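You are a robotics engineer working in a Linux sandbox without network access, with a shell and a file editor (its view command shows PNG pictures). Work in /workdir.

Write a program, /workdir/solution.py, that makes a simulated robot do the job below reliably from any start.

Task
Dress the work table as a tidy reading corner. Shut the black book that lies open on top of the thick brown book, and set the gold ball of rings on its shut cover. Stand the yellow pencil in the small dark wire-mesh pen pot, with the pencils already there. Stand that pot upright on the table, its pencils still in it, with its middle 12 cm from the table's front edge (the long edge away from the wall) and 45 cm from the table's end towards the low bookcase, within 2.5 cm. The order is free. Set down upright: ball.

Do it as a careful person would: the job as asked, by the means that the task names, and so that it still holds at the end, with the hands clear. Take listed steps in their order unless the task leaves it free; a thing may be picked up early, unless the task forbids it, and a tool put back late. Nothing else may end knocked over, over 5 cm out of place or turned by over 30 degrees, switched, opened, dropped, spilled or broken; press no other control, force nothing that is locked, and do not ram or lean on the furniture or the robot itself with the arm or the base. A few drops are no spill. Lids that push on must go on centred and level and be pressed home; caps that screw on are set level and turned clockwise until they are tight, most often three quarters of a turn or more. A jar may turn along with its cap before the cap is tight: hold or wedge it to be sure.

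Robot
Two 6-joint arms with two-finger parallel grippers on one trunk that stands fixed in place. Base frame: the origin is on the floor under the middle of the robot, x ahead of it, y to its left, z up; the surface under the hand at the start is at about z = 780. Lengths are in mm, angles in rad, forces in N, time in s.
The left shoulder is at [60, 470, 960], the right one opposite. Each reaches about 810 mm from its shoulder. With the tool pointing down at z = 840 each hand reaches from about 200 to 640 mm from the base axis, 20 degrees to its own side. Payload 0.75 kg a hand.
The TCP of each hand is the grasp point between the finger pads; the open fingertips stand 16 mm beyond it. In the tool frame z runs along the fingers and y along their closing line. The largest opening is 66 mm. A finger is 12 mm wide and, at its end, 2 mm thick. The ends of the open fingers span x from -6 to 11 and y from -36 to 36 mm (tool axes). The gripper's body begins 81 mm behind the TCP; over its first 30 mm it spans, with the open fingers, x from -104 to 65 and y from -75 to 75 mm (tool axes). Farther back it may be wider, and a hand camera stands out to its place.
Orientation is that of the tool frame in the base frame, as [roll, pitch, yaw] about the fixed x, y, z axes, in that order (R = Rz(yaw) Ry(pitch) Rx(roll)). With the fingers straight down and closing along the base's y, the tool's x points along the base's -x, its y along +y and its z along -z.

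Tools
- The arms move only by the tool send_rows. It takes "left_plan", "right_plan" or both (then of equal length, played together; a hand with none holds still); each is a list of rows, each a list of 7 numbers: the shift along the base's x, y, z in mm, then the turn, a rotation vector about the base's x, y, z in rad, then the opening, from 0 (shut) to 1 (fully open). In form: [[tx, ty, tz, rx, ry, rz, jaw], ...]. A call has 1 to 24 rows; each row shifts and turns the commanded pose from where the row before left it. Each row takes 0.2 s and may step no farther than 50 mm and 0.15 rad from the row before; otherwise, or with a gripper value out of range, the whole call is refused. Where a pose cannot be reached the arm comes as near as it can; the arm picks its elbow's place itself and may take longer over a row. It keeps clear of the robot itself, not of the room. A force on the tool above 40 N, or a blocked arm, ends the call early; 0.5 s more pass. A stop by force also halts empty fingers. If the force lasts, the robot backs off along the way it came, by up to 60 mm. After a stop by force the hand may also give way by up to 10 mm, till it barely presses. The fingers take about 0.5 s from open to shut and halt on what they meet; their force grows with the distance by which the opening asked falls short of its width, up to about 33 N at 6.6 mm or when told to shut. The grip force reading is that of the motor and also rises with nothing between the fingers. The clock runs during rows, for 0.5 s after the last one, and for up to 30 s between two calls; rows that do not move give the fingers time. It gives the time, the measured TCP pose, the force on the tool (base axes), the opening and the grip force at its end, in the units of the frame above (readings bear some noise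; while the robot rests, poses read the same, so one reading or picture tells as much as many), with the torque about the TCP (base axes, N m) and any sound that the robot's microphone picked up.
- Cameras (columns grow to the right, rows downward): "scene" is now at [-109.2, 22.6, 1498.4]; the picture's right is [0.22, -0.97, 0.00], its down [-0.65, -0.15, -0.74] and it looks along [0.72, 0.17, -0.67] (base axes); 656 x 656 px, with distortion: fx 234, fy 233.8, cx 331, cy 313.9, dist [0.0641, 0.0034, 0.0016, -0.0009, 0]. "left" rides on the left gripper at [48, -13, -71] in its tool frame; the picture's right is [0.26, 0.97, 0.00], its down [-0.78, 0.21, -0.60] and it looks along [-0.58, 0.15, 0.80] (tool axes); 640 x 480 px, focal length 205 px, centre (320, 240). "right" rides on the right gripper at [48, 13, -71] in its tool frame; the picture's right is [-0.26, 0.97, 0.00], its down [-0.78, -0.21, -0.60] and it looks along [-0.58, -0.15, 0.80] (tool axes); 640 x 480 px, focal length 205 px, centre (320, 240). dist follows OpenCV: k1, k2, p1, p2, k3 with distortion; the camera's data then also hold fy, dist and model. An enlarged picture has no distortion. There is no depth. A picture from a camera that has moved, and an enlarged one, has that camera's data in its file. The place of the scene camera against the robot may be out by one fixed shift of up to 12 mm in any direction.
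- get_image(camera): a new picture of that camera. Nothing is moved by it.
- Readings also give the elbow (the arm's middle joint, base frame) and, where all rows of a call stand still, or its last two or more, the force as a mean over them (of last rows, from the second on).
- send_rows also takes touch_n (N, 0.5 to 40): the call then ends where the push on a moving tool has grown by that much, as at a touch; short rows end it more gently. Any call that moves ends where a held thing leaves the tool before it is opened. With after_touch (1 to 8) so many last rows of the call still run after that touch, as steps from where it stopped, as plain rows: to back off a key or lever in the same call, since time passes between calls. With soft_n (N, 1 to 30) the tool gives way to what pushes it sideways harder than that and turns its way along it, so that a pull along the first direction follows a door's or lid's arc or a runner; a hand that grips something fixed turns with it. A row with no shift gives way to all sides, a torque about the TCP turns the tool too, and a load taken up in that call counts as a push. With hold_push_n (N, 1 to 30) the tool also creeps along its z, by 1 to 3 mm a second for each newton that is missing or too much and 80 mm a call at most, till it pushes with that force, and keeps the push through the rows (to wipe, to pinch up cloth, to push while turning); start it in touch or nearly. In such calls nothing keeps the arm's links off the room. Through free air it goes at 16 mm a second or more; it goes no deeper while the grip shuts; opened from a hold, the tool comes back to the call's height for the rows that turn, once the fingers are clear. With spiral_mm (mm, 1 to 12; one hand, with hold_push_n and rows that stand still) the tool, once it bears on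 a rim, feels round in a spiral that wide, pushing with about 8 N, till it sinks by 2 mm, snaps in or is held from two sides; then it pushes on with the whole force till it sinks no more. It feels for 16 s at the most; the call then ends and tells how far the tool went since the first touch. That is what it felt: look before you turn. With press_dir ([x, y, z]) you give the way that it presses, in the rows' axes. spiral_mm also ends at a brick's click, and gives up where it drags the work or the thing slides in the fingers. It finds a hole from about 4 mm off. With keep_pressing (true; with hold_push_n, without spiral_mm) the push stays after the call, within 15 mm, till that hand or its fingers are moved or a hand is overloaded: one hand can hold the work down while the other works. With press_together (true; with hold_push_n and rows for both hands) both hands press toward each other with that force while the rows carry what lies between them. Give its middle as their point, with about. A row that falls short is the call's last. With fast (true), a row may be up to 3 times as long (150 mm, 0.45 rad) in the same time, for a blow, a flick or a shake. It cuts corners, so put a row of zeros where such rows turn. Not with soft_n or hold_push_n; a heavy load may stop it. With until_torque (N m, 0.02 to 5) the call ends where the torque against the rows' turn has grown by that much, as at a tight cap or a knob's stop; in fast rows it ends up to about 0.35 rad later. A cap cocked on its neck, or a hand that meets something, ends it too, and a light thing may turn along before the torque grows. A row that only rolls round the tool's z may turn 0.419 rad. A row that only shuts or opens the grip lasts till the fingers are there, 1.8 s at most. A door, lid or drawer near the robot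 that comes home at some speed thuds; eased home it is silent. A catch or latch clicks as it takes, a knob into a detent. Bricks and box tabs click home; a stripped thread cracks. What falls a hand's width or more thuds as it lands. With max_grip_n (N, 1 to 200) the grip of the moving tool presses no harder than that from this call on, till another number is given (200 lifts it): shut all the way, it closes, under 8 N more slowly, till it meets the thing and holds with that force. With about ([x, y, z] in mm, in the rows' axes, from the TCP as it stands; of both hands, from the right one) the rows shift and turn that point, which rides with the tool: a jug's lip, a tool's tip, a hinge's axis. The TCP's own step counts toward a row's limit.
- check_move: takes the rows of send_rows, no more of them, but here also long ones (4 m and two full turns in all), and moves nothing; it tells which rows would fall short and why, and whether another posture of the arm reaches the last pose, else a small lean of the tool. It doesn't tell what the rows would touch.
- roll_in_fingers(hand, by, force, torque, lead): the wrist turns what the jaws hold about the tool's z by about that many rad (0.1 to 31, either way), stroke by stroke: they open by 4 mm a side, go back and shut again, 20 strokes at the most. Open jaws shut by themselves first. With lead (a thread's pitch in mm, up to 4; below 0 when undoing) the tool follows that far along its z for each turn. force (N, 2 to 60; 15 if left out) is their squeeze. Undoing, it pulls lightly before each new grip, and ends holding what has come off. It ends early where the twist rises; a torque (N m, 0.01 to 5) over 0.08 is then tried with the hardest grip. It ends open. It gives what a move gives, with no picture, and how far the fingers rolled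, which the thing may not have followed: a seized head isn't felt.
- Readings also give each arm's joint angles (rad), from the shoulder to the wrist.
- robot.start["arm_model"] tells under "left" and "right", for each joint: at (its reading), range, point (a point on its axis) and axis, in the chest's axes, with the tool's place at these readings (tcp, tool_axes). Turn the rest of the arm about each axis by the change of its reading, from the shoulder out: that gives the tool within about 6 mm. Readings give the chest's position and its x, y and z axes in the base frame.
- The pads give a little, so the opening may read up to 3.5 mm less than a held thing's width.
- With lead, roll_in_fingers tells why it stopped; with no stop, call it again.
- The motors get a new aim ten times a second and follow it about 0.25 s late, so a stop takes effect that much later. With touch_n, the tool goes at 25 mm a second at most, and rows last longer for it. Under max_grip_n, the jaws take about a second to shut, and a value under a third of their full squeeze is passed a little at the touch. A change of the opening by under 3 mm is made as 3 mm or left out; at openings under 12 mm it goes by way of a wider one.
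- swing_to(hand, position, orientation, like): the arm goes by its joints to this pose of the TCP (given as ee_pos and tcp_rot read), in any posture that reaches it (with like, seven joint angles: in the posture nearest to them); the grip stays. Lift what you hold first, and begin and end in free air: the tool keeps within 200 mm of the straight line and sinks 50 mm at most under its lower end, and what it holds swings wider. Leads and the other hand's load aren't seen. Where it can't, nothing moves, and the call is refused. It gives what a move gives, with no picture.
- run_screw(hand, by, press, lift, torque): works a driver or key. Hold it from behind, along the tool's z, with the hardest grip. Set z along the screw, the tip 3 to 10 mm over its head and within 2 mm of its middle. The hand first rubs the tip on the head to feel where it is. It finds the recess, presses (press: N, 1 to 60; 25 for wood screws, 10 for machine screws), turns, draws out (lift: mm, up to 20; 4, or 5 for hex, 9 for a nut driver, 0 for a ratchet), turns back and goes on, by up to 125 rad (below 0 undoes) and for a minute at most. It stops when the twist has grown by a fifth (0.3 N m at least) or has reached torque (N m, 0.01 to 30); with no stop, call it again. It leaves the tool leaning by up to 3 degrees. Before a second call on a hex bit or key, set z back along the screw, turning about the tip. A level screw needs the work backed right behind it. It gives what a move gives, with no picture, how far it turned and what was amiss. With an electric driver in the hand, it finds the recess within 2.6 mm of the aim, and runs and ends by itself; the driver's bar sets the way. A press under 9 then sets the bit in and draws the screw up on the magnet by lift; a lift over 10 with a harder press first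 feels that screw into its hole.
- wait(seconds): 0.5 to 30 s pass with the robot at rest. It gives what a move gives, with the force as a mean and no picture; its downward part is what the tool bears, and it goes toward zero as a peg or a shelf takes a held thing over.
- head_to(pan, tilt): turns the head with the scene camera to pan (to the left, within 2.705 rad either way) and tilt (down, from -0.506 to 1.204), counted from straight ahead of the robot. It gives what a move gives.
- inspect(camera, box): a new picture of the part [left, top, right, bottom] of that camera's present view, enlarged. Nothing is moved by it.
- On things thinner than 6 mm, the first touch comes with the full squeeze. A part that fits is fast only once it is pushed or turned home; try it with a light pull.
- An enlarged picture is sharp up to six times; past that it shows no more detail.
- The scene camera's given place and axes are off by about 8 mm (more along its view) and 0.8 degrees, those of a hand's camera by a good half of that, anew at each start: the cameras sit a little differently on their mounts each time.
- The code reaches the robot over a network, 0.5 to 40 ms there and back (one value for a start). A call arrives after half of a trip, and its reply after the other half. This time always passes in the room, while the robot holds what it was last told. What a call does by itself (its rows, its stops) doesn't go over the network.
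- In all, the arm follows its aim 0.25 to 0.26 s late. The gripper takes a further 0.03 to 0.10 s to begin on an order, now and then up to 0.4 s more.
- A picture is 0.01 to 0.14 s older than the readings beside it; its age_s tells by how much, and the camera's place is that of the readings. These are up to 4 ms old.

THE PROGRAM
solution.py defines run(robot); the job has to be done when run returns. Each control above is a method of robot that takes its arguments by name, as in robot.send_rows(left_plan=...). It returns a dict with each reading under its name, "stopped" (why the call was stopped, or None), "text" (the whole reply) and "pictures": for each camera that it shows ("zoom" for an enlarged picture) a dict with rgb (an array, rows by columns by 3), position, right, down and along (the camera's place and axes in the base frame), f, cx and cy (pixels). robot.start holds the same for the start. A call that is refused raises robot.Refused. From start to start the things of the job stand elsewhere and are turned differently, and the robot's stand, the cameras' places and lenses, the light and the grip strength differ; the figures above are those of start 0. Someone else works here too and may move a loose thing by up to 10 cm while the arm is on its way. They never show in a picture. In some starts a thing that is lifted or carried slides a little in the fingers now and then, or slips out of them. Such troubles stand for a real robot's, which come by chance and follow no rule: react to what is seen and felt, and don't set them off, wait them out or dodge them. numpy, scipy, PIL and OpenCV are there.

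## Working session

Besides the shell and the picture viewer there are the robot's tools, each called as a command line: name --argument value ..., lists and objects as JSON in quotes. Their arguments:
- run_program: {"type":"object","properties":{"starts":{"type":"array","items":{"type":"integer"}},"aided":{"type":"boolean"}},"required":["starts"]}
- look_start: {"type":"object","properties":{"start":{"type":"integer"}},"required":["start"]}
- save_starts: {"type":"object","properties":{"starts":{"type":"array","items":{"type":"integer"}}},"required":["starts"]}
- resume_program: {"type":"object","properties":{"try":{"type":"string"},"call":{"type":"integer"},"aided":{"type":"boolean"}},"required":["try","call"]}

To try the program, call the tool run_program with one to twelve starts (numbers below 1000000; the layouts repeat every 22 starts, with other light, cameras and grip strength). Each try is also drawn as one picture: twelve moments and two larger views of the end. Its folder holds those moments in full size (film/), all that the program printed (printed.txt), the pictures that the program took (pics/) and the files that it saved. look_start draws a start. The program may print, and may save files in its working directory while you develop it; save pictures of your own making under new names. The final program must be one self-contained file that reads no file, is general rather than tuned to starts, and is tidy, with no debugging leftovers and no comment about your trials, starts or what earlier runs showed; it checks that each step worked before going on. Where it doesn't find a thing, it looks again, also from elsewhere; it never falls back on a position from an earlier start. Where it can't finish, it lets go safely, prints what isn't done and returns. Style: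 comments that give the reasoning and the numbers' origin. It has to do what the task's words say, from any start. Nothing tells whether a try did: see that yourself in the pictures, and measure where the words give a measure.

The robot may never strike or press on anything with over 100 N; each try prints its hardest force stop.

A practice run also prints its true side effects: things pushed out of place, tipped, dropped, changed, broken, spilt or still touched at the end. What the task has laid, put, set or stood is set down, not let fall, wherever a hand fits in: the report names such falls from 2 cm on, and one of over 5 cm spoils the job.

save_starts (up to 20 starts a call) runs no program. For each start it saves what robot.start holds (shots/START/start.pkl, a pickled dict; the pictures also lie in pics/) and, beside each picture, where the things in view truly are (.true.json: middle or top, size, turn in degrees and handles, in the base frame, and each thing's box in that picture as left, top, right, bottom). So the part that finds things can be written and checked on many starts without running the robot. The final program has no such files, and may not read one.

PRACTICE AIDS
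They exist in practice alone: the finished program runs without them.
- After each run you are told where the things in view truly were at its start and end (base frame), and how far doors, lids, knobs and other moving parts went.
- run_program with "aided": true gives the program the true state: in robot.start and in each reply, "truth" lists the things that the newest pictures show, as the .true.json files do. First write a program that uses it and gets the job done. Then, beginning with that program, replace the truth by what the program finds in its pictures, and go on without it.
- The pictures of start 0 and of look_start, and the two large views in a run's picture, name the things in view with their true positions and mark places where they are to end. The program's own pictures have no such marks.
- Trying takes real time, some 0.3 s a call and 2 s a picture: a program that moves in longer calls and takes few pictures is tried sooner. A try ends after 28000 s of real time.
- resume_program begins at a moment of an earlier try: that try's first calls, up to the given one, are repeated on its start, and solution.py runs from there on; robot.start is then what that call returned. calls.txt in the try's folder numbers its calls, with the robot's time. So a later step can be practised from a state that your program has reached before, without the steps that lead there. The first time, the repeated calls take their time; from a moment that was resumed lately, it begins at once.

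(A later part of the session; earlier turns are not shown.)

```bash
cd /workdir && cat src/10_geometry.py src/20_table.py
```

```text
from contextlib import suppress

import cv2
import numpy as np
from scipy.optimize import least_squares
from scipy.spatial import cKDTree
from scipy.spatial.transform import Rotation

# Lengths are in mm and angles in rad unless a name or comment says degrees.
TABLE_Z = 780.0
UP = np.array([0.0, 0.0, 1.0])
TOOL_DOWN = np.diag([-1.0, 1.0, -1.0])  # fingers down, closing along y


class Failed(Exception):
    """A step did not work; the text says how."""


# ---------------------------------------------------------------- geometry

def turn(vector):
    return Rotation.from_rotvec(np.reshape(vector, (-1, 3))).as_matrix().reshape(*np.shape(vector), 3)


def turn_vector(matrix):
    return Rotation.from_matrix(matrix.reshape(-1, 3, 3)).as_rotvec().reshape(matrix.shape[:-1])


def yaw(angle):
    return turn(np.multiply.outer(angle, UP))


def norm(v):
    return np.linalg.norm(v, axis=-1)


def unit(v):
    v = np.asarray(v, float)
    return v / np.maximum(norm(v), 1e-9)[..., None]


def heading(angle):
    return np.stack([np.cos(angle), np.sin(angle), 0 * angle], -1)


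def azimuth(v):
    return np.arctan2(v[..., 1], v[..., 0])


def tool_frame(along, closing):
    """Tool axes with the fingers along `along`, closing as nearly along `closing` as can be."""
    z = unit(along)
    x = unit(np.cross(closing, z))
    return np.stack(np.broadcast_arrays(x, np.cross(z, x), z), -1)


def shortest_turn(a, b):
    """The rotation that takes one unit vector to another."""
    return turn(unit(np.cross(a, b)) * np.arccos(np.clip(a @ b, -1, 1)))


def spun(matrices, vectors):
    return (matrices @ vectors[..., None])[..., 0]


def frames_round(lines):
    """For each unit vector, three axes (as rows) of which it is the third."""
    first = unit(np.cross(lines, [0.3, 0.5, 0.81]))
    return np.stack([first, np.cross(lines, first), lines], -2)


def between(a, b, share):
    """The pose (place, axes) that lies `share` of the way from pose a to pose b."""
    return a[0] + share * (b[0] - a[0]), turn(share * turn_vector(b[1] @ a[1].T)) @ a[1]


def apart(a, b):
    """The distance between two poses; a rad counts as 250 mm."""
    return max(norm(b[0] - a[0]), 250 * norm(turn_vector(b[1] @ a[1].T)))


def lattice(*axes):
    return np.stack(np.meshgrid(*axes, indexing="ij"), -1).reshape(-1, len(axes))


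def box_distance(points, origin, axes, low, high):
    """The distance from a box that spans `low` to `high` along the axes (rows); negative inside."""
    local = (points - origin) @ np.transpose(axes)
    beyond = np.maximum(np.subtract(low, local), local - high)
    return norm(np.maximum(beyond, 0)) + np.minimum(beyond.max(-1), 0)


def line_distance(points, a, b):
    share = np.clip((points - a) @ (b - a) / ((b - a) @ (b - a)), 0, 1)
    return norm(points - a - share[..., None] * (b - a))


# ---------------------------------------------------------------- pictures

class View:
    """A picture without distortion, and the pose of the camera that took it."""

    def __init__(self, picture):
        self.rgb = picture["rgb"]
        self.place = np.array(picture["position"], float)
        axes = np.column_stack([picture["right"], picture["down"], picture["along"]])
        self.axes = Rotation.from_matrix(axes).as_matrix()
        self.f = picture["f"]
        self.centre = np.array([picture["cx"], picture["cy"]])
        self.free = np.ones(self.rgb.shape[:2], np.float32)
        self.wood = None  # the tones that the table has to this camera

    def hide(self, corners):
        """Marks what a convex body with these corners covers as not in sight."""
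        cv2.fillConvexPoly(self.free, cv2.convexHull(self.project(corners).astype(np.int32)), 0)

    def project(self, points):
        local = (points - self.place) @ self.axes
        return local[..., :2] / np.maximum(local[..., 2:], 1.0) * self.f + self.centre

    def rays(self, pixels):
        flat = (pixels - self.centre) / self.f
        return np.concatenate([flat, np.ones_like(flat[..., :1])], -1) @ self.axes.T

    def on_plane(self, pixels, height=TABLE_Z):
        rays = self.rays(pixels)
        return self.place + rays * (height - self.place[2]) / rays[..., 2:]

    def shows(self, pixels):
        return sample(self.free, pixels) > 0.99

    def across(self, points, directions):
        """Pixels of points on lines, and the unit normals of those lines in the picture."""
        pixels = self.project(points)
        along = unit(self.project(points + 0.1 * directions) - pixels)
        return pixels, np.stack([-along[..., 1], along[..., 0]], -1)


def sample(image, pixels):
    """Values of a float image at sub-pixel places of any array shape; zero outside."""
    flat = pixels.reshape(-1, 2).astype(np.float32)
    count = len(flat)
    # remap wants a two-dimensional list of places with sides under 32768.
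    flat = np.concatenate([flat, np.zeros((1024 - count % 1024, 2), np.float32)])
    values = cv2.remap(image, flat.reshape(-1, 1024, 2), None, cv2.INTER_LINEAR)
    return values.reshape(-1, *image.shape[2:])[:count].reshape(pixels.shape[:-1] + image.shape[2:])


def blur(image, sigma):
    return cv2.GaussianBlur(image.astype(np.float32), (0, 0), sigma)


def disc(radius):
    return cv2.getStructuringElement(cv2.MORPH_ELLIPSE, (2 * radius + 1, 2 * radius + 1))


def tones(rgb, sigma=1.0):
    """Log red/green, log green/blue and log green: a colour cast or the exposure only shifts them."""
    logs = np.log(blur(rgb, sigma) + 4)
    return np.stack([logs[..., 0] - logs[..., 1], logs[..., 1] - logs[..., 2], logs[..., 1]], -1)


def edge_field(rgb, sigma):
    """Colour edges as vectors of doubled angle, so that it doesn't matter which side is darker."""
    logs = blur(np.log(rgb.astype(np.float32) + 8), sigma)
    gx, gy = cv2.Sobel(logs, -1, 1, 0) / 8, cv2.Sobel(logs, -1, 0, 1) / 8
    xx, xy, yy = (gx * gx).sum(-1), (gx * gy).sum(-1), (gy * gy).sum(-1)
    return np.stack([xx - yy, 2 * xy], -1) / np.sqrt(xx + yy + 1e-4)[..., None]


def edge_strength(field, pixels, normals):
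    """How strong an edge with these normals is at these pixels; negative for one that crosses."""
    value = sample(field, pixels)
    nx, ny = normals[..., 0], normals[..., 1]
    return value[..., 0] * (nx * nx - ny * ny) + value[..., 1] * 2 * nx * ny


def snap(strength, pixels, normals, reach):
    """Slides each pixel along its normal to the best `strength` within reach, near ones preferred."""
    steps = np.linspace(-reach, reach, 33)
    values = strength(pixels[:, None] + steps[:, None] * normals[:, None], normals[:, None])
    best = (values * (1 - 0.3 * (steps / reach) ** 2)).argmax(1)
    return pixels + steps[best, None] * normals, values[np.arange(len(best)), best]


def rise(image):
    """A strength for snap(): how much the image grows along the normal."""
    return lambda pixels, normals: sample(image, pixels + normals) - sample(image, pixels - normals)


def outline_points(segments, count):
    """Points spread over the middle of each (from, to) segment, and the segments' directions."""
    segments = np.asarray(segments, float)
    spans = segments[:, 1] - segments[:, 0]
    shares = np.linspace(0.1, 0.9, count)[:, None]
    points = segments[:, None, 0] + shares * spans[:, None]
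    return points.reshape(-1, 3), np.repeat(unit(spans), count, axis=0)


def ring(radius, count):
    """Points on a level circle round the origin, and its directions there."""
    angles = np.linspace(0, 2 * np.pi, count, endpoint=False)
    out = np.column_stack([np.cos(angles), np.sin(angles), 0 * angles])
    return radius * out, np.cross(UP, out)


def climb(score, x, steps, halvings=4):
    """Pattern search for the highest score; `score` takes a list of parameter sets."""
    moves = lattice(*[(0, -1, 1)] * len(x)) * np.asarray(steps, float)
    for _ in range(halvings + 1):
        for _ in range(8):
            values = score(x + moves)
            x = x + moves[values.argmax()]
            if values.argmax() == 0:
                break
        moves = moves / 2
    return x, values.max()


def fit_edges(views, model, x, spread, reaches):
    """Fits a model's edges to those in the views. model(x, view) gives points on its edges, their
    directions and which are in sight; spread is how far x may be off, and the reaches (mm) how
    far edges are sought in each round. Gives x and the share of the points that found an edge."""
    fields = [edge_field(view.rgb, 1.2) for view in views]
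    first, spread = np.array(x, float), np.asarray(spread, float)
    for reach in reaches:
        found, wanted = [], 0
        for view, field in zip(views, fields):
            points, directions, clear = model(x, view)
            pixels, normals = view.across(points, directions)
            scale = view.f / np.median((points - view.place) @ view.axes[:, 2])
            edges, strength = snap(lambda p, n: edge_strength(field, p, n), pixels, normals, reach * scale)
            clear = clear & view.shows(pixels)
            found.append((edges, normals / scale, clear & (strength > 0.012)))
            wanted += clear.sum()

        def misfit(u):
            parts = [((view.project(model(first + u * spread, view, sight=False)[0]) - edges) * normals).sum(1)[good]
                     for view, (edges, normals, good) in zip(views, found)]
            return np.concatenate([np.concatenate(parts) / (0.2 * reach), u])

        fit = least_squares(misfit, (x - first) / spread, loss="cauchy", max_nfev=12)
        x = first + fit.x * spread
    return x, np.sum(abs(fit.fun[:-len(x)]) < 2) / max(wanted, 1)


# ---------------------------------------------------------------- the table as a map

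# The arms read their pose several degrees wrong, so the table's wood grain is the reference:
# the head camera maps it, and each picture of a hand camera is matched against that map.
# A map has one pixel per mm, rows along x and columns along y, over all that the arms reach.
MAP_CORNER = np.array([140.0, -800.0])
MAP_SHAPE = (760, 1550)
MAP_XY = lattice(np.arange(MAP_SHAPE[0]), np.arange(MAP_SHAPE[1])).reshape(*MAP_SHAPE, 2) + MAP_CORNER
MAP_XY = MAP_XY.astype(np.float32)
MAP_PIVOT = np.array([450.0, -50.0, TABLE_Z])  # stays put when the map is corrected


def map_points(cells, height=TABLE_Z):
    cells = np.asarray(cells, float)
    return np.concatenate([cells + MAP_CORNER, np.full_like(cells[..., :1], height)], -1)


def map_pixels(points):
    return (np.asarray(points)[..., :2] - MAP_CORNER)[..., ::-1]


def flatten(view, height=TABLE_Z, coarsest=3.5):
    """A picture as a map of the level plane at `height`, and where it has detail (mm a pixel)."""
    offset = map_points([0, 0], height) - view.place
    to_camera = view.axes.T @ np.column_stack([[0, 1, 0], [1, 0, 0], offset])
    lens = np.array([[view.f, 0, view.centre[0]], [0, view.f, view.centre[1]], [0, 0, 1]])

    def warp(image):
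        return cv2.warpPerspective(image, lens @ to_camera, MAP_SHAPE[::-1],
                                   flags=cv2.INTER_LINEAR | cv2.WARP_INVERSE_MAP)

    depth = (MAP_XY - MAP_CORNER.astype(np.float32)) @ to_camera[2, 1::-1] + to_camera[2, 2]
    # One pixel covers depth^3 / (f^2 * height of the camera) square mm of the plane.
    deepest = ((coarsest * view.f) ** 2 * max(view.place[2] - height, 1.0)) ** (1 / 3)
    seen = warp(np.full(view.rgb.shape[:2], 255, np.uint8)) == 255
    return warp(view.rgb), seen & (depth > 20) & (depth < deepest)


def mosaic(views, height=TABLE_Z):
    rgb, seen = np.zeros(MAP_SHAPE + (3,), np.uint8), np.zeros(MAP_SHAPE, bool)
    for view in views:
        part, inside = flatten(view, height)
        rgb[inside] = part[inside]
        seen |= inside
    return rgb, seen


def wood_tone(view):
    """The tones of bare wood to a camera, from a picture taken high over the table: the commonest
    warm colour of its front part. From near by, the book's cream cover would outnumber the wood."""
    pixels = view.project(lattice(np.arange(280, 620, 10), np.arange(-700, 500, 10), [TABLE_Z]))
    tone = sample(tones(view.rgb, 1.5), pixels[view.shows(pixels)])
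    warm = (tone[:, 0] + tone[:, 1] > 0.15) & (tone[:, 1] < 0.45) & (tone[:, 2] > 4.3)
    if warm.sum() < 100:
        raise Failed("the table is not in view")
    return np.median(tone[warm], axis=0)


def like_wood(tone, wood):
    """The grain, glints and soft shadows stay within these shifts of tone; the things don't."""
    return np.all((tone - wood > [-0.11, -0.075, -0.7]) & (tone - wood < [0.11, 0.15, 0.6]), axis=-1)


def off_wood(view, sigma=1.0):
    """The tones of a picture less those of the wood in it, which takes out light and colour cast."""
    tone = tones(view.rgb, sigma)
    bare = like_wood(tone, view.wood)
    return tone - (np.median(tone[bare], axis=0) if bare.mean() > 0.05 else view.wood)


def grain(views):
    """A map of the wood's fine pattern at even contrast, zero elsewhere, and where the wood is."""
    rgb, seen = mosaic(views)
    wood = seen & like_wood(tones(rgb, 1.5), views[0].wood)
    wood = cv2.morphologyEx(wood.astype(np.uint8), cv2.MORPH_CLOSE, disc(2))
    wood = cv2.erode(wood, disc(2)).astype(np.float32)

    def smooth(image, sigma):
        return blur(image * wood, sigma) / (blur(wood, sigma) + 1e-4)

    light = np.log(rgb.astype(np.float32).mean(-1) + 4)
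    fine = smooth(light, 1.1) - smooth(light, 4)
    return np.clip(fine / np.sqrt(smooth(fine * fine, 8) + 1e-5), -2.5, 2.5) * wood, wood


def peak_offset(left, middle, right):
    return 0.5 * (left - right) / min(left - 2 * middle + right, -1e-9)


class GrainMap:
    PATCH = 22  # half the side of a patch: enough streaks to be unique

    def __init__(self, views):
        self.grain, self.wood = grain(views)

    def match(self, view, reach):
        """Pixels of a hand camera's view and the table points they show, sought within reach."""
        pattern, wood = grain([view])
        half = self.PATCH
        side = (2 * half + 1,) * 2
        usable = cv2.blur(wood, side) > 0.7
        usable &= cv2.blur(self.wood, side) > (0.1 if reach > 20 else 0.6)
        # Some 400 patches spread evenly over what is usable.
        step = int(max(9, np.sqrt(usable.sum() / 400)))
        cells = np.argwhere(usable[half:-half:step, half:-half:step]) * step + half
        pairs = []
        for i, j in cells:
            patch = pattern[i - half:i + half + 1, j - half:j + half + 1]
            top, left = max(i - half - reach, 0), max(j - half - reach, 0)
            window = self.grain[top:i + half + reach + 1, left:j + half + reach + 1]
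            score = cv2.matchTemplate(window, patch, cv2.TM_CCORR) / ((patch ** 2).sum() + 1e-6)
            a, b = np.unravel_index(score.argmax(), score.shape)
            # True matches score 0.6 and more once the pose is nearly right; chance gives 0.3.
            if score[a, b] > (0.25 if reach > 5 else 0.4) and 0 < a < len(score) - 1 and 0 < b < score.shape[1] - 1:
                pairs.append([i, j, top + half + a + peak_offset(*score[a - 1:a + 2, b]),
                              left + half + b + peak_offset(*score[a, b - 1:b + 2])])
        if len(pairs) < 16:
            raise Failed("too little wood grain in view")
        pairs = np.array(pairs)
        _, agree = cv2.findHomography(pairs[:, :2], pairs[:, 2:], cv2.RANSAC,
                                      3.0 if reach > 20 else 1.5, maxIters=5000)
        if agree is None or agree.sum() < 16:
            raise Failed("the wood grain in view doesn't match the map")
        pairs = pairs[agree.ravel() > 0]
        return view.project(map_points(pairs[:, :2])), map_points(pairs[:, 2:])


class Head:
    """The head camera. It keeps one pose, so that one correction of that pose holds throughout."""

    def __init__(self, robot):
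        self.robot = robot
        robot.head_to(pan=0.0, tilt=0.87)  # towards the middle of the table, 500 ahead
        robot.wait(seconds=0.5)
        self.whole = robot.get_image(camera="scene")["pictures"]["scene"]
        self.told = View(self.whole)
        self.place, self.axes, self.wood = self.told.place, self.told.axes, wood_tone(self.told)

    def posed(self, view):
        view.place, view.axes, view.wood = self.place, self.axes, self.wood
        return view

    def zoom(self, point, radius):
        """An enlarged picture of all within `radius` of a point."""
        local = (np.asarray(point, float) - self.place) @ self.axes
        flat = local[:2] / local[2]
        k1, k2 = self.whole["dist"][:2]
        middle = flat * (1 + k1 * (flat @ flat) + k2 * (flat @ flat) ** 2) * self.told.f + self.told.centre
        half = self.told.f * radius / local[2]
        middle = np.clip(middle, half, np.array(self.told.rgb.shape[1::-1]) - half)
        box = [int(v) for v in (*(middle - half), *(middle + half))]
        return self.posed(View(self.robot.inspect(camera="scene", box=box)["pictures"]["zoom"]))

    def sweep(self):
        """Three pictures that cover the table at about 1 mm a pixel."""
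        return [self.zoom([470, y, TABLE_Z], 290) for y in (-420, 320, -50)]

    def level(self, sightings):
        """Corrects the camera's tilt: only at the right tilt is the map a true likeness of the
        table, which the hand cameras' (view, pixels, map points) fit without strain."""

        def tilted(x):
            lean = turn([x[0] / 500, x[1] / 500, 0])
            return lean, MAP_PIVOT + lean @ (self.place - MAP_PIVOT)

        def misfit(x):
            lean, place = tilted(x)
            parts = [x[:2] / 10]  # the stated error of about 1 degree
            for (view, pixels, points), move in zip(sightings, x[2:].reshape(-1, 6)):
                ends = []
                for origin, rays in ((place, (points - self.place) @ lean.T),
                                     (view.place + move[:3], view.rays(pixels) @ turn(move[3:] / 200).T)):
                    ends.append(origin[:2] + rays[:, :2] * (TABLE_Z - origin[2]) / rays[:, 2:])
                parts.append((ends[0] - ends[1]).ravel() / 0.5)
            return np.concatenate(parts)

        lean, self.place = tilted(least_squares(misfit, np.zeros(2 + 6 * len(sightings)), loss="soft_l1").x)
        self.axes = lean @ self.axes

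    def rescale(self, factor):
        """Corrects the camera's distance from the table, which sets the map's scale."""
        self.place = MAP_PIVOT + factor * (self.place - MAP_PIVOT)
```

```bash
cd /workdir && cat src/30_arm.py
```

```text
# ---------------------------------------------------------------- the arms

# All hand poses below are those of the "tip": the point midway between the fingers' ends, with
# the tool's axes. The ends span x from -6 to 11 and stand 16 beyond the TCP.
TIP = np.array([2.5, 0.0, 16.0])
WIDEST = 66.0
# One finger's outline as its camera sees it, from the back over the end to the pad's far edge:
# (x, distance behind the pad, z), triangulated from pictures at several openings.
FINGER_OUTLINE = np.array([[[9.35, 8.9, -20], [5, 1.4, 0]], [[5, 0, 0], [-5, 0, 0]], [[-5, 0, 0], [-9, 0, -28]]])
REAL_JOINTS = [0, 1, 3, 4, 5, 6]  # the third of the seven that are listed never moves
LEVER = np.array([1, 1, 1, 200, 200, 200.0])  # weighs turns against shifts by the hand's length


class Chain:
    """The kinematics of one arm, for single postures or arrays of them."""

    def __init__(self, start, side):
        model = start["arm_model"][side]
        chest = np.array(start["chest position"])
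        self.zero = np.array(model["at"])[REAL_JOINTS]
        self.range = np.array(model["range"])[REAL_JOINTS]
        self.points = np.array(model["point"])[REAL_JOINTS] + chest
        self.lines = unit(np.array(model["axis"])[REAL_JOINTS])
        self.axes = Rotation.from_matrix(np.array(model["tool_axes"]).T).as_matrix()
        self.tip = np.array(model["tcp"]) + chest + self.axes @ TIP
        self.shoulder = self.points[1]

    def forward(self, q):
        """The tip's place and axes, and the Jacobian."""
        spin, shift = np.broadcast_to(np.eye(3), q.shape[:-1] + (3, 3)), np.zeros(q.shape[:-1] + (3,))
        lines, points = [], []
        for joint, (line, point) in enumerate(zip(self.lines, self.points)):
            lines.append(spin @ line)
            points.append(spin @ point + shift)
            spin = spin @ turn((q[..., joint, None] - self.zero[joint]) * line)
            shift = points[-1] - spin @ point
        place = spin @ self.tip + shift
        lines, points = np.stack(lines, -2), np.stack(points, -2)
        jacobian = np.concatenate([np.cross(lines, place[..., None, :] - points), lines], -1)
        return place, spin @ self.axes, np.swapaxes(jacobian, -1, -2)

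    def inverse(self, place, axes, q):
        """The posture next to q that gives this pose, and how far it stays off."""
        q = np.array(np.broadcast_to(q, place.shape[:-1] + (6,)))
        for _ in range(40):
            at, frame, jacobian = self.forward(q)
            error = np.concatenate([place - at, turn_vector(axes @ np.swapaxes(frame, -1, -2))], -1) * LEVER
            if abs(error).max() < 0.02:
                break
            weighted = np.swapaxes(jacobian, -1, -2) * LEVER
            damped = weighted @ np.swapaxes(weighted, -1, -2) + 25 * np.eye(6)
            step = np.linalg.solve(damped, weighted @ error[..., None])[..., 0]
            q += step / np.maximum(1, abs(step).max(-1, keepdims=True) / 0.4)
        return q, norm(error)

    def posture(self, place, axes):
        """The elbow-up posture with the wrist bent down that gives this pose, and how far it stays off."""
        pan = self.lines[0, 2]
        out = place - 200 * axes[..., 2] - self.shoulder
        bearing = np.arctan2(out[..., 1], out[..., 0])
        roll = np.arctan2(-axes[..., 1, 0], -axes[..., 0, 0]) - bearing
        roll = (roll + np.pi) % (2 * np.pi) - np.pi
        one = np.ones_like(bearing)
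        guess = np.stack([pan * bearing, 0 * one, 1.4 * one, 0 * one, 1.3 * one, -pan * roll], -1)
        q, miss = self.inverse(place, axes, guess)
        q[..., 5] = (q[..., 5] + np.pi) % (2 * np.pi) - np.pi
        return q, miss

    def slack(self, q, miss):
        """How far a posture is from any joint's end, a stretched elbow or a straight wrist."""
        ends = np.minimum(q - self.range[:, 0], self.range[:, 1] - q).min(-1)
        return np.where(miss < 0.5, np.minimum(ends, np.minimum(q[..., 2] - 0.45, q[..., 4] - 0.15)), -1.0)


class Arm:
    """Moves one hand to true poses. What the readings get wrong is modelled as an offset of each
    joint and a shift of the whole arm, which every sighting of the table brings up to date."""

    def __init__(self, robot, side):
        self.robot, self.side = robot, side
        self.chain = Chain(robot.start, side)
        self.forget()
        self.opening = WIDEST
        self.read(robot.start)
        self.play, self.lead = np.zeros(6), np.zeros(6)
        self.q_sighted = self.q
        self.trail = []  # the postures that it has passed since it last took hold of a thing
        camera = View(robot.start["pictures"][side])
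        self.told_mount = (camera.place - self.told[0]) @ self.told[1], self.told[1].T @ camera.axes
        self.mount, self.wood = self.told_mount, None

    def forget(self):
        """Takes the readings as they come: some degrees and about a centimetre out."""
        self.error, self.doubt = np.zeros(9), np.diag([0.04] * 6 + [12.0] * 3) ** 2

    def read(self, reply):
        axes = Rotation.from_euler("xyz", reply[self.side + "_tcp_rot"]).as_matrix()
        self.told = np.array(reply[self.side + "_ee_pos"]) + axes @ TIP, axes
        # The pose is given with more digits than the joint angles.
        self.q = self.chain.inverse(*self.told, np.array(reply[self.side + "_joint angles"])[REAL_JOINTS])[0]
        self.width = reply[self.side + "_gripper_width"]
        self.force = np.array(reply[self.side + "_force"])

    def true_pose(self, q, error):
        place, axes, _ = self.chain.forward(q + error[:6])
        return place + error[6:], axes

    @property
    def pose(self):
        return self.true_pose(self.q, self.error)

    def posture(self, place, axes):
        """Joint readings for true poses, and their slack (negative if out of reach)."""
        q, miss = self.chain.posture(place - self.error[6:], axes)
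        q = q - self.error[:6]
        return q, self.chain.slack(q, miss)

    def posture_near(self, pose, q):
        q, miss = self.chain.inverse(pose[0] - self.error[6:], pose[1], q + self.error[:6])
        q = q - self.error[:6]
        if miss > 1 or np.any(q < self.chain.range[:, 0]) or np.any(q > self.chain.range[:, 1]):
            raise Failed(f"the {self.side} arm can't reach {pose[0].round()}")
        return q

    # ---- moving

    def send(self, aims):
        """Plays a row from each aim, a pose as the arm itself reckons it, to the next."""
        rows = [[*map(float, (b[0] - b[1] @ TIP) - (a[0] - a[1] @ TIP)), *map(float, turn_vector(b[1] @ a[1].T)),
                 float(self.opening / WIDEST)] for a, b in zip(aims, aims[1:])]
        for first in range(0, len(rows), 24):
            reply = self.robot.send_rows(**{self.side + "_plan": rows[first:first + 24]})
            self.read(reply)
            if reply["stopped"]:
                self.lead = np.zeros(6)
                raise Failed(f"the {self.side} arm was stopped: {reply['stopped']}")

    def drive(self, postures, pace):
        """Goes through postures, `pace` mm and 1/250 of that in rad to a row at most. Friction
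        keeps each joint behind its aim, so a joint that turns back has its aim sent across first."""
        last, aims = self.q, [self.chain.forward(self.q + self.lead)[:2]]
        for q in postures:
            self.lead = np.clip(self.lead + self.play * (q - last) / 0.003, -self.play / 2, self.play / 2)
            start, aim, last = aims[-1], self.chain.forward(q + self.lead)[:2], q
            count = int(apart(start, aim) / pace) + 1
            aims += [between(start, aim, (k + 1) / count) for k in range(count)]
        self.send(aims)
        self.trail += list(postures)

    def follow(self, poses, pace=20.0):
        """Goes straight from one true pose to the next."""
        postures, last = [self.q], self.pose
        for pose in poses:
            count = int(apart(last, pose) / (0.9 * pace)) + 1
            for k in range(count):
                postures.append(self.posture_near(between(last, pose, (k + 1) / count), postures[-1]))
            last = pose
        self.drive(postures[1:], pace)

    def swing(self, pose, pace=30.0):
        """Goes by the joints to a true pose; both ends are high above the things."""
        q, slack = self.posture(*pose)
        if slack < 0:
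            raise Failed(f"the {self.side} arm can't reach {pose[0].round()}")
        postures = np.linspace(self.q, q, int(abs(q - self.q).max() / 0.1) + 2)
        places, axes, _ = self.chain.forward(postures)
        # A path by the joints sags in the middle; keep it at least as high as its lower end.
        places[:, 2] = np.maximum(places[:, 2], places[[0, -1], 2].min())
        self.drive(self.chain.inverse(places, axes, postures)[0][1:], pace)

    def settle(self, pose, within=1.5, tries=8):
        """Corrects till the tip is within so many mm, and the hand as many degrees, of a pose."""
        weights = np.array([1, 1, 1, 57, 57, 57.0])
        owed = np.zeros(3)
        for _ in range(tries):
            place, axes, jacobian = self.chain.forward(self.q + self.error[:6])
            missing = np.concatenate([pose[0] - place - self.error[6:], turn_vector(pose[1] @ axes.T)]) * weights
            if max(norm(missing[:3]), norm(missing[3:])) < within:
                return True
            if norm(owed) > 15:
                break  # more than friction is in the way
            jacobian = jacobian * weights[:, None]
            cost = np.full(6, 10.0)
            for _ in range(2):
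                step = np.linalg.solve(jacobian.T @ jacobian + np.diag(cost ** 2), jacobian.T @ missing)
                # Small amounts are left to the joints that needn't turn back for them.
                cost = np.where((step * self.lead < 0) & (abs(step) < self.play / 4), 6000 * self.play, cost)
            before, turning = self.q, step * self.lead < 0
            self.drive([before + step], 12.0)
            short = before + step - self.q
            owed += jacobian[:3] @ short
            # A joint that stuck has not crossed its play yet; one that ran on has less than thought.
            stuck = (short * step > 0.7 * step * step) & (abs(step) > 0.0015)
            self.lead -= stuck * np.sign(step) * self.play / 8
            self.play = np.maximum(self.play + turning * np.minimum(short * np.sign(step) + 0.001, 0), 0.002)
            self.lead = np.clip(self.lead, -self.play / 2, self.play / 2)
        return False

    def touch_down(self, pose):
        """Goes down to a pose at which it expects to meet something, and on till it stalls."""
        owed = np.zeros(6)
        for _ in range(5):
            before = self.pose[0][2]
            target = np.append(pose[0][:2], min(pose[0][2] - 1, before - 2.5)), pose[1]
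            self.follow([target], 3.0)
            owed += self.posture_near(target, self.q) - self.q
            # Higher up, a stall is more likely a joint's friction.
            stalled = before - self.pose[0][2] < 1 and before < pose[0][2] + 2.5
            # The arm gives 0.8 N a millimetre, so an aim 22 beyond it is well past any friction.
            if stalled or norm(self.chain.forward(self.q + owed)[0] - self.told[0]) > 22:
                break
        # The joints are springs. With each aim back in the middle of its play, friction holds
        # the hand still when the fingers open or shut.
        self.send([self.chain.forward(q)[:2] for q in (self.q + self.lead + owed, self.q)])
        self.lead = np.zeros(6)

    def grip(self):
        """Shuts the fingers. All that they take is over 4 mm thick, and reads up to 2 less."""
        self.open_to(0.0)
        self.trail = [self.q]
        if not self.holds:
            raise Failed("the fingers shut on nothing")

    @property
    def holds(self):
        return self.opening == 0 and self.width > 2

    def take_back(self):
        """Carries what it holds back the way it came, and sets it down where it took it."""
        start = self.true_pose(self.trail[0], self.error)
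        aloft = [q for q in self.trail[::-1] if self.true_pose(q, self.error)[0][2] > start[0][2] + 6]
        self.drive(aloft or [self.q], 12.0)
        self.touch_down(start)

    def rest(self, rows=2):
        self.send([self.told] * (rows + 1))

    def open_to(self, opening):
        self.opening = opening
        self.rest(3)

    def feel_play(self):
        """Rocks all joints to and fro, in free air, to measure their play."""
        rock = np.array([1, -1, 1, 1, 1, 1]) * 0.07
        self.play, self.lead = np.zeros(6), np.zeros(6)
        self.drive([self.q + rock], 20.0)
        before = self.q
        self.drive([self.q - rock], 20.0)
        # It varies with the load, and too little does less harm than too much.
        self.play = 0.7 * np.clip(abs(rock) - abs(self.q - before), 0.003, 0.05)
        self.lead = -np.sign(rock) * self.play / 2

    # ---- seeing

    def posture_of(self, view):
        """The joint readings at which a picture was taken, from the camera pose that came with it."""
        axes = view.axes @ self.told_mount[1].T
        return self.chain.inverse(view.place - axes @ self.told_mount[0], axes, self.q)[0]

    def put_camera(self, view, q, error):
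        place, axes = self.true_pose(q, error)
        view.place, view.axes, view.wood = place + axes @ self.mount[0], axes @ self.mount[1], self.wood
        return view

    def enlarged(self, middle, half):
        """The part of the camera's view within `half` pixels up and down from a pixel."""
        half = np.array([half * 4 / 3, half])
        middle = np.clip(middle, half, [640, 480] - half)
        box = [int(v) for v in (*(middle - half), *(middle + half))]
        return View(self.robot.inspect(camera=self.side, box=box)["pictures"]["zoom"])

    def zoom(self, point, radius):
        """An enlarged picture, with its true pose, of all within `radius` of a point."""
        whole = self.put_camera(View(self.robot.start["pictures"][self.side]), self.q, self.error)
        depth = max((point - whole.place) @ whole.axes[:, 2], 30.0)
        view = self.enlarged(whole.project(point), min(whole.f * radius / depth, 240))
        return self.put_camera(view, self.posture_of(view), self.error)

    def sight(self, table):
        """Finds the hand's true pose from the grain. Gives the view, and the matches in it."""
        self.rest()
        view = View(self.robot.get_image(camera=self.side)["pictures"][self.side])
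        q = self.posture_of(view)
        if self.wood is None:
            self.wood = wood_tone(view)
        # Play in the joints changes the error by some tenths of a degree after any move, and
        # their sag by about a degree for each rad travelled.
        drift = 0.006 + 0.015 * abs(q - self.q_sighted).max()
        doubt = self.doubt + np.diag([drift] * 6 + [0.5] * 3) ** 2
        spread = np.linalg.cholesky(doubt)
        # The patches tolerate about 4 degrees of twist; the first sighting may be off by 10.
        for twist in (0.0, 0.08, -0.08, 0.16, -0.16):
            self.put_camera(view, q, self.error)
            view.axes = yaw(twist) @ view.axes
            try:
                for reach in (55, 10, 4):
                    pixels, points = table.match(view, reach)

                    def misfit(x):
                        self.put_camera(view, q, self.error + spread @ x)
                        return np.concatenate([(view.on_plane(pixels) - points)[:, :2].ravel() / 0.7, x])

                    fit = least_squares(misfit, np.zeros(9), loss="soft_l1")
                    residue = misfit(fit.x)[:-9]
            except Failed:
                continue
            if np.median(abs(residue)) < 1.5 and norm(fit.x) < 20:
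                self.error = self.error + spread @ fit.x
                self.doubt = spread @ np.linalg.inv(fit.jac.T @ fit.jac + 0.1 * np.eye(9)) @ spread.T
                self.q_sighted = q
                return view, pixels, points
        raise Failed(f"the {self.side} hand can't find itself over the table")

    def find_fingers(self):
        """Measures where the camera sits relative to the fingers, from their outlines at two
        openings: the mount is out by up to 10 mm, more than the fine grips allow."""
        shots = []
        for opening in (36.0, WIDEST):
            self.open_to(opening)
            view = self.enlarged([320, 220], 90)
            view.place, view.axes = self.told_mount
            sides = np.repeat([-1, 1], 30)[:, None]
            points, directions = outline_points(np.concatenate(
                [FINGER_OUTLINE * [1, s, 1] + [0, s * self.width / 2, 0] for s in (-1, 1)]), 10)
            outward = view.across(points, directions)[1] * sides
            # The fingers are darker than all but few things behind them.
            shots.append((view, points, outward, np.minimum(view.rgb.max(-1), 140)))
        shifts = lattice(*[np.arange(-18, 18.1, 1.0)] * 3)
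        score = sum(rise(blur(light, 3))(view.project(points - shifts[:, None]), 4 * outward).mean(1)
                    for view, points, outward, light in shots)
        x = np.concatenate([shifts[score.argmax()], np.zeros(3)])

        def pixels_of(x, view, points):
            view.place, view.axes = self.told_mount[0] + x[:3], turn(x[3:]) @ self.told_mount[1]
            return view.project(points)

        for reach in (8, 3):
            edges = [snap(rise(blur(light, 0.8)), pixels_of(x, view, points), outward, reach)
                     for view, points, outward, light in shots]

            def misfit(x):
                parts = [((pixels_of(x, view, points) - found) * outward).sum(1)[strength > 8]
                         for (view, points, outward, _), (found, strength) in zip(shots, edges)]
                return np.concatenate(parts + [x[3:] / 0.003])  # its turn is within half a degree

            fit = least_squares(misfit, x, loss="soft_l1", x_scale=[1, 1, 1, 0.01, 0.01, 0.01])
            x = fit.x
        if np.sum(abs(fit.fun[:-3]) < 2) < 75:
            raise Failed(f"the {self.side} hand's fingers can't be made out")
        self.mount = self.told_mount[0] + x[:3], turn(x[3:]) @ self.told_mount[1]
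```

```bash
cd /workdir && cat src/40_things.py
```

```text
# ---------------------------------------------------------------- finding the things

def ramp(values, low, high):
    return np.clip((values - low) / (high - low), 0, 1).astype(np.float32)


def on_map(view, image, height):
    """An image of the view's size as a map of the level plane at `height`."""
    points = np.concatenate([MAP_XY, np.full(MAP_SHAPE + (1,), height, np.float32)], -1)
    return sample(image, view.project(points))


def find_corner(view):
    """The table's front left corner, and the directions towards the wall and towards that end."""
    tone = off_wood(view, 2.0)
    # The floor beside the table is greyer and darker; the cloth, at the end, is yellower.
    top = ramp(tone[..., 0] + tone[..., 1], -0.15, 0.1) + ramp(tone[..., 2], -0.4, 0.2)
    along, inward = np.linspace(20, 420, 30), np.linspace(15, 220, 20)
    edge = np.concatenate([np.outer(along, [0, -1, 0]), np.outer(inward, [1, 0, 0])])
    inside = np.repeat([[1.0, 0, 0], [0, -1.0, 0]], [len(along), len(inward)], axis=0)

    def placed(x, points):
        return points @ np.swapaxes(yaw(x[..., 2]), -1, -2) + (x * [1, 1, 0] + TABLE_Z * UP)[..., None, :]

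    def score(x):
        pixels = np.array([view.project(placed(x, edge + d * inside)) for d in (-12, -5, 5, 12)])
        values = sample(top, pixels)
        steps = np.clip(values[2:].min(0) - values[:2].max(0), -0.3, 0.3) * view.shows(pixels).all(0)
        return steps.mean(1) / 0.3

    tried = lattice(np.arange(130, 420, 4), np.arange(380, 800, 4), [0.0])
    x, contrast = climb(score, tried[score(tried).argmax()], [4, 4, 0.02], 2)
    x, share = fit_edges([view], lambda x, *_, **__: (placed(x, edge), np.cross(UP, inside), True),
                         x, [10, 10, 0.03], (6, 3))
    if contrast < 0.3 or share < 0.5:
        raise Failed("the table's corner is not in view")
    return np.array([x[0], x[1], TABLE_Z]), heading(x[2]), heading(x[2] + np.pi / 2)


class Book:
    """The black book: the middle of its hinge, the heading from there to the pages' far edge,
    and how far the cover is open. The sizes are measured in pictures of it."""

    LENGTH, WIDTH, BOARD, TOP = 221.0, 136.0, 2.5, 839.0
    PAGE = (107.0, 132.0, 836.5)  # half its length, its far edge, its height

    def __init__(self, x):
        self.x = np.array(x, float)
        self.hinge = np.array([x[0], x[1], self.TOP])
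        self.out, self.side, self.angle = heading(x[2]), heading(x[2] + np.pi / 2), x[3]
        self.middle = self.hinge + self.out * (self.WIDTH / 2 - 4)

    def radial(self, angle):
        return np.multiply.outer(np.cos(angle), self.out) + np.multiply.outer(np.sin(angle), UP)

    def cover_corners(self):
        """Those of its inner face."""
        half, far = self.side * self.LENGTH / 2, self.radial(self.angle) * self.WIDTH
        inward = self.radial(self.angle - np.pi / 2) * self.BOARD
        return self.hinge + inward + np.array([-half, far - half, far + half, half])

    def page_corners(self):
        half, far = self.side * self.PAGE[0], self.out * self.PAGE[1]
        return self.hinge + np.array([-half, far - half, far + half, half]) + (self.PAGE[2] - self.TOP) * UP

    def outline(self):
        cover, page = self.cover_corners(), self.page_corners()
        return outline_points([(cover[k], cover[(k + 1) % 4]) for k in range(4)]
                              + [(page[k], page[k + 1]) for k in range(3)], 16)

    def stack_distance(self, points):
        """From both books without the cover. The brown one is 239 by 155 and ends at z = 820."""
        axes = self.out, self.side, UP
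        return np.minimum(box_distance(points, self.hinge, axes, [-9, -111, -60], [136, 111, -2.5]),
                          box_distance(points, self.hinge, axes, [-24, -122, -60], [140, 122, -19]))

    def distance(self, points):
        axes = self.radial(self.angle), self.side, self.radial(self.angle - np.pi / 2)
        return np.minimum(self.stack_distance(points),
                          box_distance(points, self.hinge, axes, [0, -111, 0], [self.WIDTH, 111, self.BOARD]))


def whiteness(view):
    """Paper has a third more blue than the wood, and is less than half as warm."""
    tone = off_wood(view)
    return ramp(tone[..., 2] - tone[..., 1], 0.05, 0.2) * ramp(-tone[..., 0] - tone[..., 1], 0.1, 0.2)


def guess_open_book(views):
    """The largest white patch, turned in the two ways that put the print on its pages."""
    white = np.max([on_map(view, whiteness(view), Book.TOP) for view in views], axis=0) > 0.5
    patch = cv2.morphologyEx(white.astype(np.uint8), cv2.MORPH_CLOSE, disc(2))
    contours = cv2.findContours(patch, cv2.RETR_EXTERNAL, cv2.CHAIN_APPROX_SIMPLE)[0]
    patch = cv2.drawContours(patch, contours, -1, 1, -1)
    patch = cv2.morphologyEx(patch, cv2.MORPH_OPEN, disc(45))  # takes out the index cards
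    count, labels, stats, _ = cv2.connectedComponentsWithStats(patch)
    if count < 2 or stats[1:, 4].max() < 35000:
        raise Failed("no open book is in view")
    patch = (labels == 1 + stats[1:, 4].argmax()).astype(np.uint8)
    middle, _, degrees = cv2.minAreaRect(np.argwhere(patch).astype(np.float32))
    ink = cv2.morphologyEx(mosaic(views, Book.TOP)[0][..., 1], cv2.MORPH_BLACKHAT, disc(4)) > 25
    marks = np.argwhere(ink & (cv2.erode(patch, disc(15)) > 0))
    if len(marks) < 30:
        raise Failed("the book's pages can't be told from its cover")
    # The hinge may show as a dark line too, so marks near the middle don't count.
    headings = np.radians(degrees) + np.arange(4) * np.pi / 2
    printed = ((marks - middle) @ heading(headings)[:, :2].T > 25).sum(0)
    return [Book([*map_points(middle)[:2], headings[k + 2 * (printed[k + 2] > printed[k])], np.pi]) for k in (0, 1)]


def fit_open_book(view, guesses):
    """Fits the open book's outline. Gives the book, and by how much the map has to be scaled."""
    white = rise(blur(whiteness(view), 3))

    def contrast(x):
        book = Book(x)
        pixels, normals = view.across(*book.outline())
        normals *= np.sign(((view.project(book.hinge) - pixels) * normals).sum(1, keepdims=True))
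        return np.delete(white(pixels, 6 * normals), np.s_[48:64]).mean()  # all but the hinge

    def score(tried):
        return np.array([contrast(x) for x in tried])

    def model(x, *_, **__):
        points, directions = Book(x[:4]).outline()
        return MAP_PIVOT + (points - MAP_PIVOT) / x[4], directions, True

    fits = []
    for guess in guesses:
        shifts = lattice(np.arange(-30, 31, 6), [-8, 0, 8], [0], np.radians(np.arange(140, 186, 5)))
        shifts[:, :3] = shifts[:, :3] @ yaw(guess.x[2]).T
        tried = guess.x * [1, 1, 1, 0] + shifts
        x = climb(score, tried[score(tried).argmax()], [4, 4, 0.02, 0.05], 2)[0]
        # The side of the block of pages may pass for a part of the page.
        fits += [fit_edges([view], model, [*(x[:2] + shift * guess.out[:2]), *x[2:], 1.0],
                           [20, 20, 0.1, 0.2, 0.03], (5, 3, 2)) for shift in (-6, 0, 6)]
    x, share = max(fits, key=lambda fit: fit[1])
    if share < 0.6:
        raise Failed("the open book's outline can't be made out")
    return Book(x[:4]), x[4]


def find_shut_book(view, book):
    """The shut book, within 11 cm and half a rad of where it was: a dark grey oblong, where the
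    book under it is redder and the one behind it lighter and narrower."""
    red, yellow, light = np.moveaxis(off_wood(view), -1, 0)
    black = blur(ramp(-red, 0.0, 0.07) * ramp(-yellow, 0.08, 0.16) * (0.5 + 0.5 * ramp(-light, 0.3, 0.5)), 3)
    corners = np.array([[-8, -110.5, 0], [136, -110.5, 0], [136, 110.5, 0], [-8, 110.5, 0]])
    rim, directions = outline_points(np.stack([corners, np.roll(corners, -1, 0)], 1), 12)
    outward = np.cross(directions, UP)

    def score(x):
        spin = np.swapaxes(yaw(x[:, 2]), 1, 2)
        points, out = rim @ spin + (x * [1, 1, 0] + Book.TOP * UP)[:, None], outward @ spin
        # A side that faces the camera belongs to the outline down to the brown book, 19 lower.
        facing = ((view.place - points) * out).sum(-1, keepdims=True) > 0
        inner, outer = [sum(sample(black, view.project(start + step * out)) for step in steps)
                        for start, steps in ((points, (-4, -12)), (points - 19 * facing * UP, (4, 12)))]
        return (inner - outer).mean(1) / 2

    tried = book.x[:3] + lattice(np.arange(-112, 113, 8), np.arange(-112, 113, 8), np.arange(-0.5, 0.51, 0.1))
    x, contrast = climb(score, tried[score(tried).argmax()], [4, 4, 0.05], 2)
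    if contrast < 0.35:
        raise Failed("the black book is not in view, open or shut")
    return Book([*x, 0.0])


def find_book(views, zoom, last):
    """The book, open or shut. Shut, it is like others, and is known by where it was last seen."""
    try:
        guesses = guess_open_book(views)
    except Failed:
        if last is None:
            raise
        return find_shut_book(zoom(last.middle, 250), last)
    return fit_open_book(zoom(guesses[0].hinge, 210), guesses)[0]


class Pot:
    """The pen pot: the middle of its foot, and the two ends of each pencil that stands in it."""

    RADIUS, HEIGHT, FLOOR = 38.5, 98.0, 3.0  # to the middle of the rim's wire; it is 80 across

    def __init__(self, foot, pencils):
        self.foot, self.pencils = foot, pencils

    def pencil_distance(self, points):
        return np.min([line_distance(points, *ends) for ends in self.pencils], axis=0) - Pencil.RADIUS

    def distance(self, points):
        local = points - self.foot
        body = np.maximum(norm(local[..., :2]) - 40, local[..., 2] - self.HEIGHT)
        return np.minimum(body, self.pencil_distance(points))


def leaning(foot, x):
    """The ends of pencils in the pot at `foot` that reach from the foot of its wall at one
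    heading over its rim at another."""
    low = foot + 32 * heading(x[..., 0]) + 6 * UP
    return low, low + 2 * Pencil.HALF * unit(foot + 32 * heading(x[..., 1]) + Pot.HEIGHT * UP - low)


def find_leaning(view, paint, foot):
    """The ends of the pencil of some paint in the pot."""
    scale = view.f / norm(foot - view.place)
    paint, shares = blur(paint, 2 * scale), np.linspace(0.14, 0.9, 40)[:, None]

    def score(x):
        low, high = leaning(foot, x)
        pixels = view.project(low[:, None] + shares * (high - low)[:, None])
        painted = (sample(paint, pixels).mean(1) - 0.1) * norm(pixels[:, -1] - pixels[:, 0]) / scale
        # A pencil slides until it lies nearly right across the pot.
        return painted - 15 * (1 + np.cos(x[:, 1] - x[:, 0]))

    tried = lattice(*[np.arange(0, 2 * np.pi, 0.1)] * 2)
    return leaning(foot, climb(score, tried[score(tried).argmax()], [0.05, 0.05], 1)[0])


def pot_score(view, sigma):
    """Gives a score for feet of the pot: a grey wire circle above a dark grey disc."""
    tone = off_wood(view, sigma)
    grey = ramp(-tone[..., 0] - tone[..., 1], 0.05, 0.3)
    dark = ramp(-tone[..., 2], 0.4, 0.9)
    out = ring(1.0, 40)[0]
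    wire = blur(grey * (0.5 + 0.5 * dark), sigma)
    floor = blur(grey * dark, sigma)

    def score(feet):
        def at(image, radius, height):
            return sample(image, view.project(feet[:, None] + radius * out + height * UP))

        rim = at(wire, Pot.RADIUS, Pot.HEIGHT - 2) - at(wire, Pot.RADIUS + 7, Pot.HEIGHT - 2)
        foot = at(floor, Pot.RADIUS - 6, 3) - at(floor, Pot.RADIUS + 7, 3)
        return np.sqrt(np.maximum(rim.mean(1), 0) * np.maximum(foot.mean(1), 0))

    return score


def pot_near(view, foot):
    """The score of the best foot for the pot near a given one, at the same height, and that foot."""
    foot, value = climb(pot_score(view, 0.7), foot, [3, 3, 0])
    return value, foot


def spot_pot(views):
    """Where the pot's foot is on the table."""
    found = [(0.0, None)]
    for view in views:
        feet = map_points(lattice(np.arange(0, MAP_SHAPE[0], 5), np.arange(0, MAP_SHAPE[1], 5)))
        feet = feet[view.shows(view.project(feet)) & view.shows(view.project(feet + Pot.HEIGHT * UP))]
        if len(feet):
            found.append(pot_near(view, feet[pot_score(view, 1.5)(feet).argmax()]))
    value, foot = max(found, key=lambda one: one[0])
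    if value < 0.25:
        raise Failed("the pen pot is not in view")
    return foot


def find_pot(views, zoom):
    view = zoom(spot_pot(views) + 70 * UP, 120)
    foot, tone = spot_pot([view]), off_wood(view)
    paints = ramp(tone[..., 0], 0.3, 0.7), ramp(-tone[..., 1], 0.45, 0.7)  # red and blue
    return Pot(foot, np.array([find_leaning(view, paint, foot) for paint in paints]))


class Pencil:
    """The yellow pencil: its middle, and the direction of its point."""

    HALF, RADIUS = 86.0, 4.0

    def __init__(self, middle, direction):
        self.middle, self.direction = middle, direction
        self.ends = middle + np.outer([-self.HALF, self.HALF], direction)
        self.stands = abs(direction[2]) > 0.5

    def moved(self, old, new):
        """Where it is after the hand that holds it has gone from one pose to another."""
        spin = new[1] @ old[1].T
        return Pencil(new[0] + spin @ (self.middle - old[0]), spin @ self.direction)


def pencil_cues(view):
    """Its paint is yellower than the wood, and less red than wood or cloth even where it glints."""
    tone = off_wood(view, 0.7)
    paint = ramp(-tone[..., 0], 0.02, 0.1) * ramp(tone[..., 1], -0.08, 0.0) + ramp(tone[..., 1], 0.1, 0.6)
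    paint *= ramp(tone[..., 0], -0.35, -0.22) * ramp(tone[..., 2], -0.9, -0.5)  # neither green nor dark
    rubber = ramp(tone[..., 0], 0.05, 0.2) * ramp(-tone[..., 1], -0.1, 0.05)
    return paint, rubber


def pencil_score(view):
    """Gives a score for the pencil's middles and directions, about 1 where it is. From the middle,
    paint runs from -62 to 70 with ferrule and bare wood beyond, and the rubber sits at -81."""
    paint, rubber = [blur(cue, 1.0) for cue in pencil_cues(view)]
    along = np.concatenate([np.linspace(-60, 68, 33), [-68, 76, -81]])[:, None]

    def score(middles, directions):
        points = middles[:, None] + along * directions[:, None]
        aside = unit(np.cross(directions[:, None], points - view.place))
        on, left, right = [sum(sample(paint, view.project(points + (d + e) * aside)) for e in (-2, 2)) / 2
                           for d in (0, -9, 9)]
        ridge = np.maximum(on - (left + right) / 2 - abs(left - right) / 4, -0.2)
        return (0.5 * ridge[:, :-3].mean(1) - 0.04 * ridge[:, -3:-1].sum(1)
                + 0.15 * sample(rubber, view.project(points[:, -1])))

    return score


def lying_pencil(view, pot):
    """The best score for a pencil that lies on the table clear of the pot, and that pencil."""
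    height, score = TABLE_Z + Pencil.RADIUS, pencil_score(view)
    paint = on_map(view, pencil_cues(view)[0], height)
    narrow = (cv2.morphologyEx(paint, cv2.MORPH_TOPHAT, disc(7)) > 0.55).astype(np.uint8)
    lines = cv2.HoughLinesP(narrow, 1, np.pi / 180, 45, minLineLength=50, maxLineGap=4)
    if lines is None:
        return 0.0, None

    def placed(x):
        return x * [1, 1, 0] + height * UP, heading(x[..., 2])

    def possible(x):
        middles, directions = placed(x)
        along = np.clip(((pot.foot - middles) * directions).sum(1, keepdims=True), -Pencil.HALF, Pencil.HALF)
        return score(middles, directions) * (norm(middles + along * directions - pot.foot) > Pot.RADIUS - 6)

    ends = map_points(lines.reshape(-1, 2, 2)[:200, :, ::-1], height)
    tried = np.array([[*((a + b) / 2 + slide * unit(b - a))[:2], azimuth(sign * (b - a))]
                      for a, b in ends for sign in (-1, 1) for slide in range(-48, 49, 4)])
    x, value = climb(possible, tried[possible(tried).argmax()], [3, 3, 0.04])
    return value, Pencil(*placed(x))


def standing_pencil(view, pot):
    """The best score for a pencil that stands on the pot's floor and passes its rim, and that pencil."""
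    spots = lattice(*[np.arange(-33, 34, 6.0)] * 2, [0])
    spots = spots[norm(spots) < 36]
    low, high = spots[lattice(*[np.arange(len(spots))] * 2).T]
    ups = unit(high - low + (Pot.HEIGHT - 6) * UP)
    middles, directions = np.tile(pot.foot + low + 6 * UP + Pencil.HALF * ups, (2, 1)), np.concatenate([ups, -ups])
    values = pencil_score(view)(middles, directions)
    return values.max(), Pencil(middles[values.argmax()], directions[values.argmax()])


def find_pencil(views, zoom, pot):
    """In full view it scores 0.6 or more. Other things score up to 0.3 as a lying pencil and 0.2
    as a standing one, which the pot's mesh and its other pencils hide in part."""
    value, pencil = standing_pencil(zoom(pot.foot + 70 * UP, 120), pot)
    found = [(value + 0.1, pencil)]
    value, pencil = max((lying_pencil(view, pot) for view in views), key=lambda one: one[0])
    if value > 0.33:
        found.append(lying_pencil(zoom(pencil.middle, 125), pot))
    value, pencil = max(found, key=lambda one: one[0])
    if value < 0.4:
        raise Failed("the yellow pencil is not in view")
    return pencil


def refit_pencil(view, pencil, pivot, axis, ranges):
    """Seeks the pencil within ranges of a slide along itself, a slide across and a turn about an
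    axis through a pivot, whichever way it points. Gives it and its score."""
    likeness = pencil_score(view)
    across = np.cross(axis, pencil.direction)

    def placed(x):
        spin = turn(x[..., 2:] * axis)
        slid = pencil.middle - pivot + x[..., :1] * pencil.direction + x[..., 1:2] * across
        return pivot + spun(spin, slid), spin @ pencil.direction

    def score(x):
        middles, directions = placed(x)
        value = np.maximum(likeness(middles, directions), likeness(middles, -directions))
        return value - 0.03 * ((x / ranges) ** 2).sum(1)

    steps = np.array([4, 2.5, 0.03])
    tried = lattice(*[np.arange(-(size // step), size // step + 1) * step for size, step in zip(ranges, steps)])
    x, value = climb(score, tried[score(tried).argmax()], steps / 2, 2)
    return Pencil(*placed(x)), value
```

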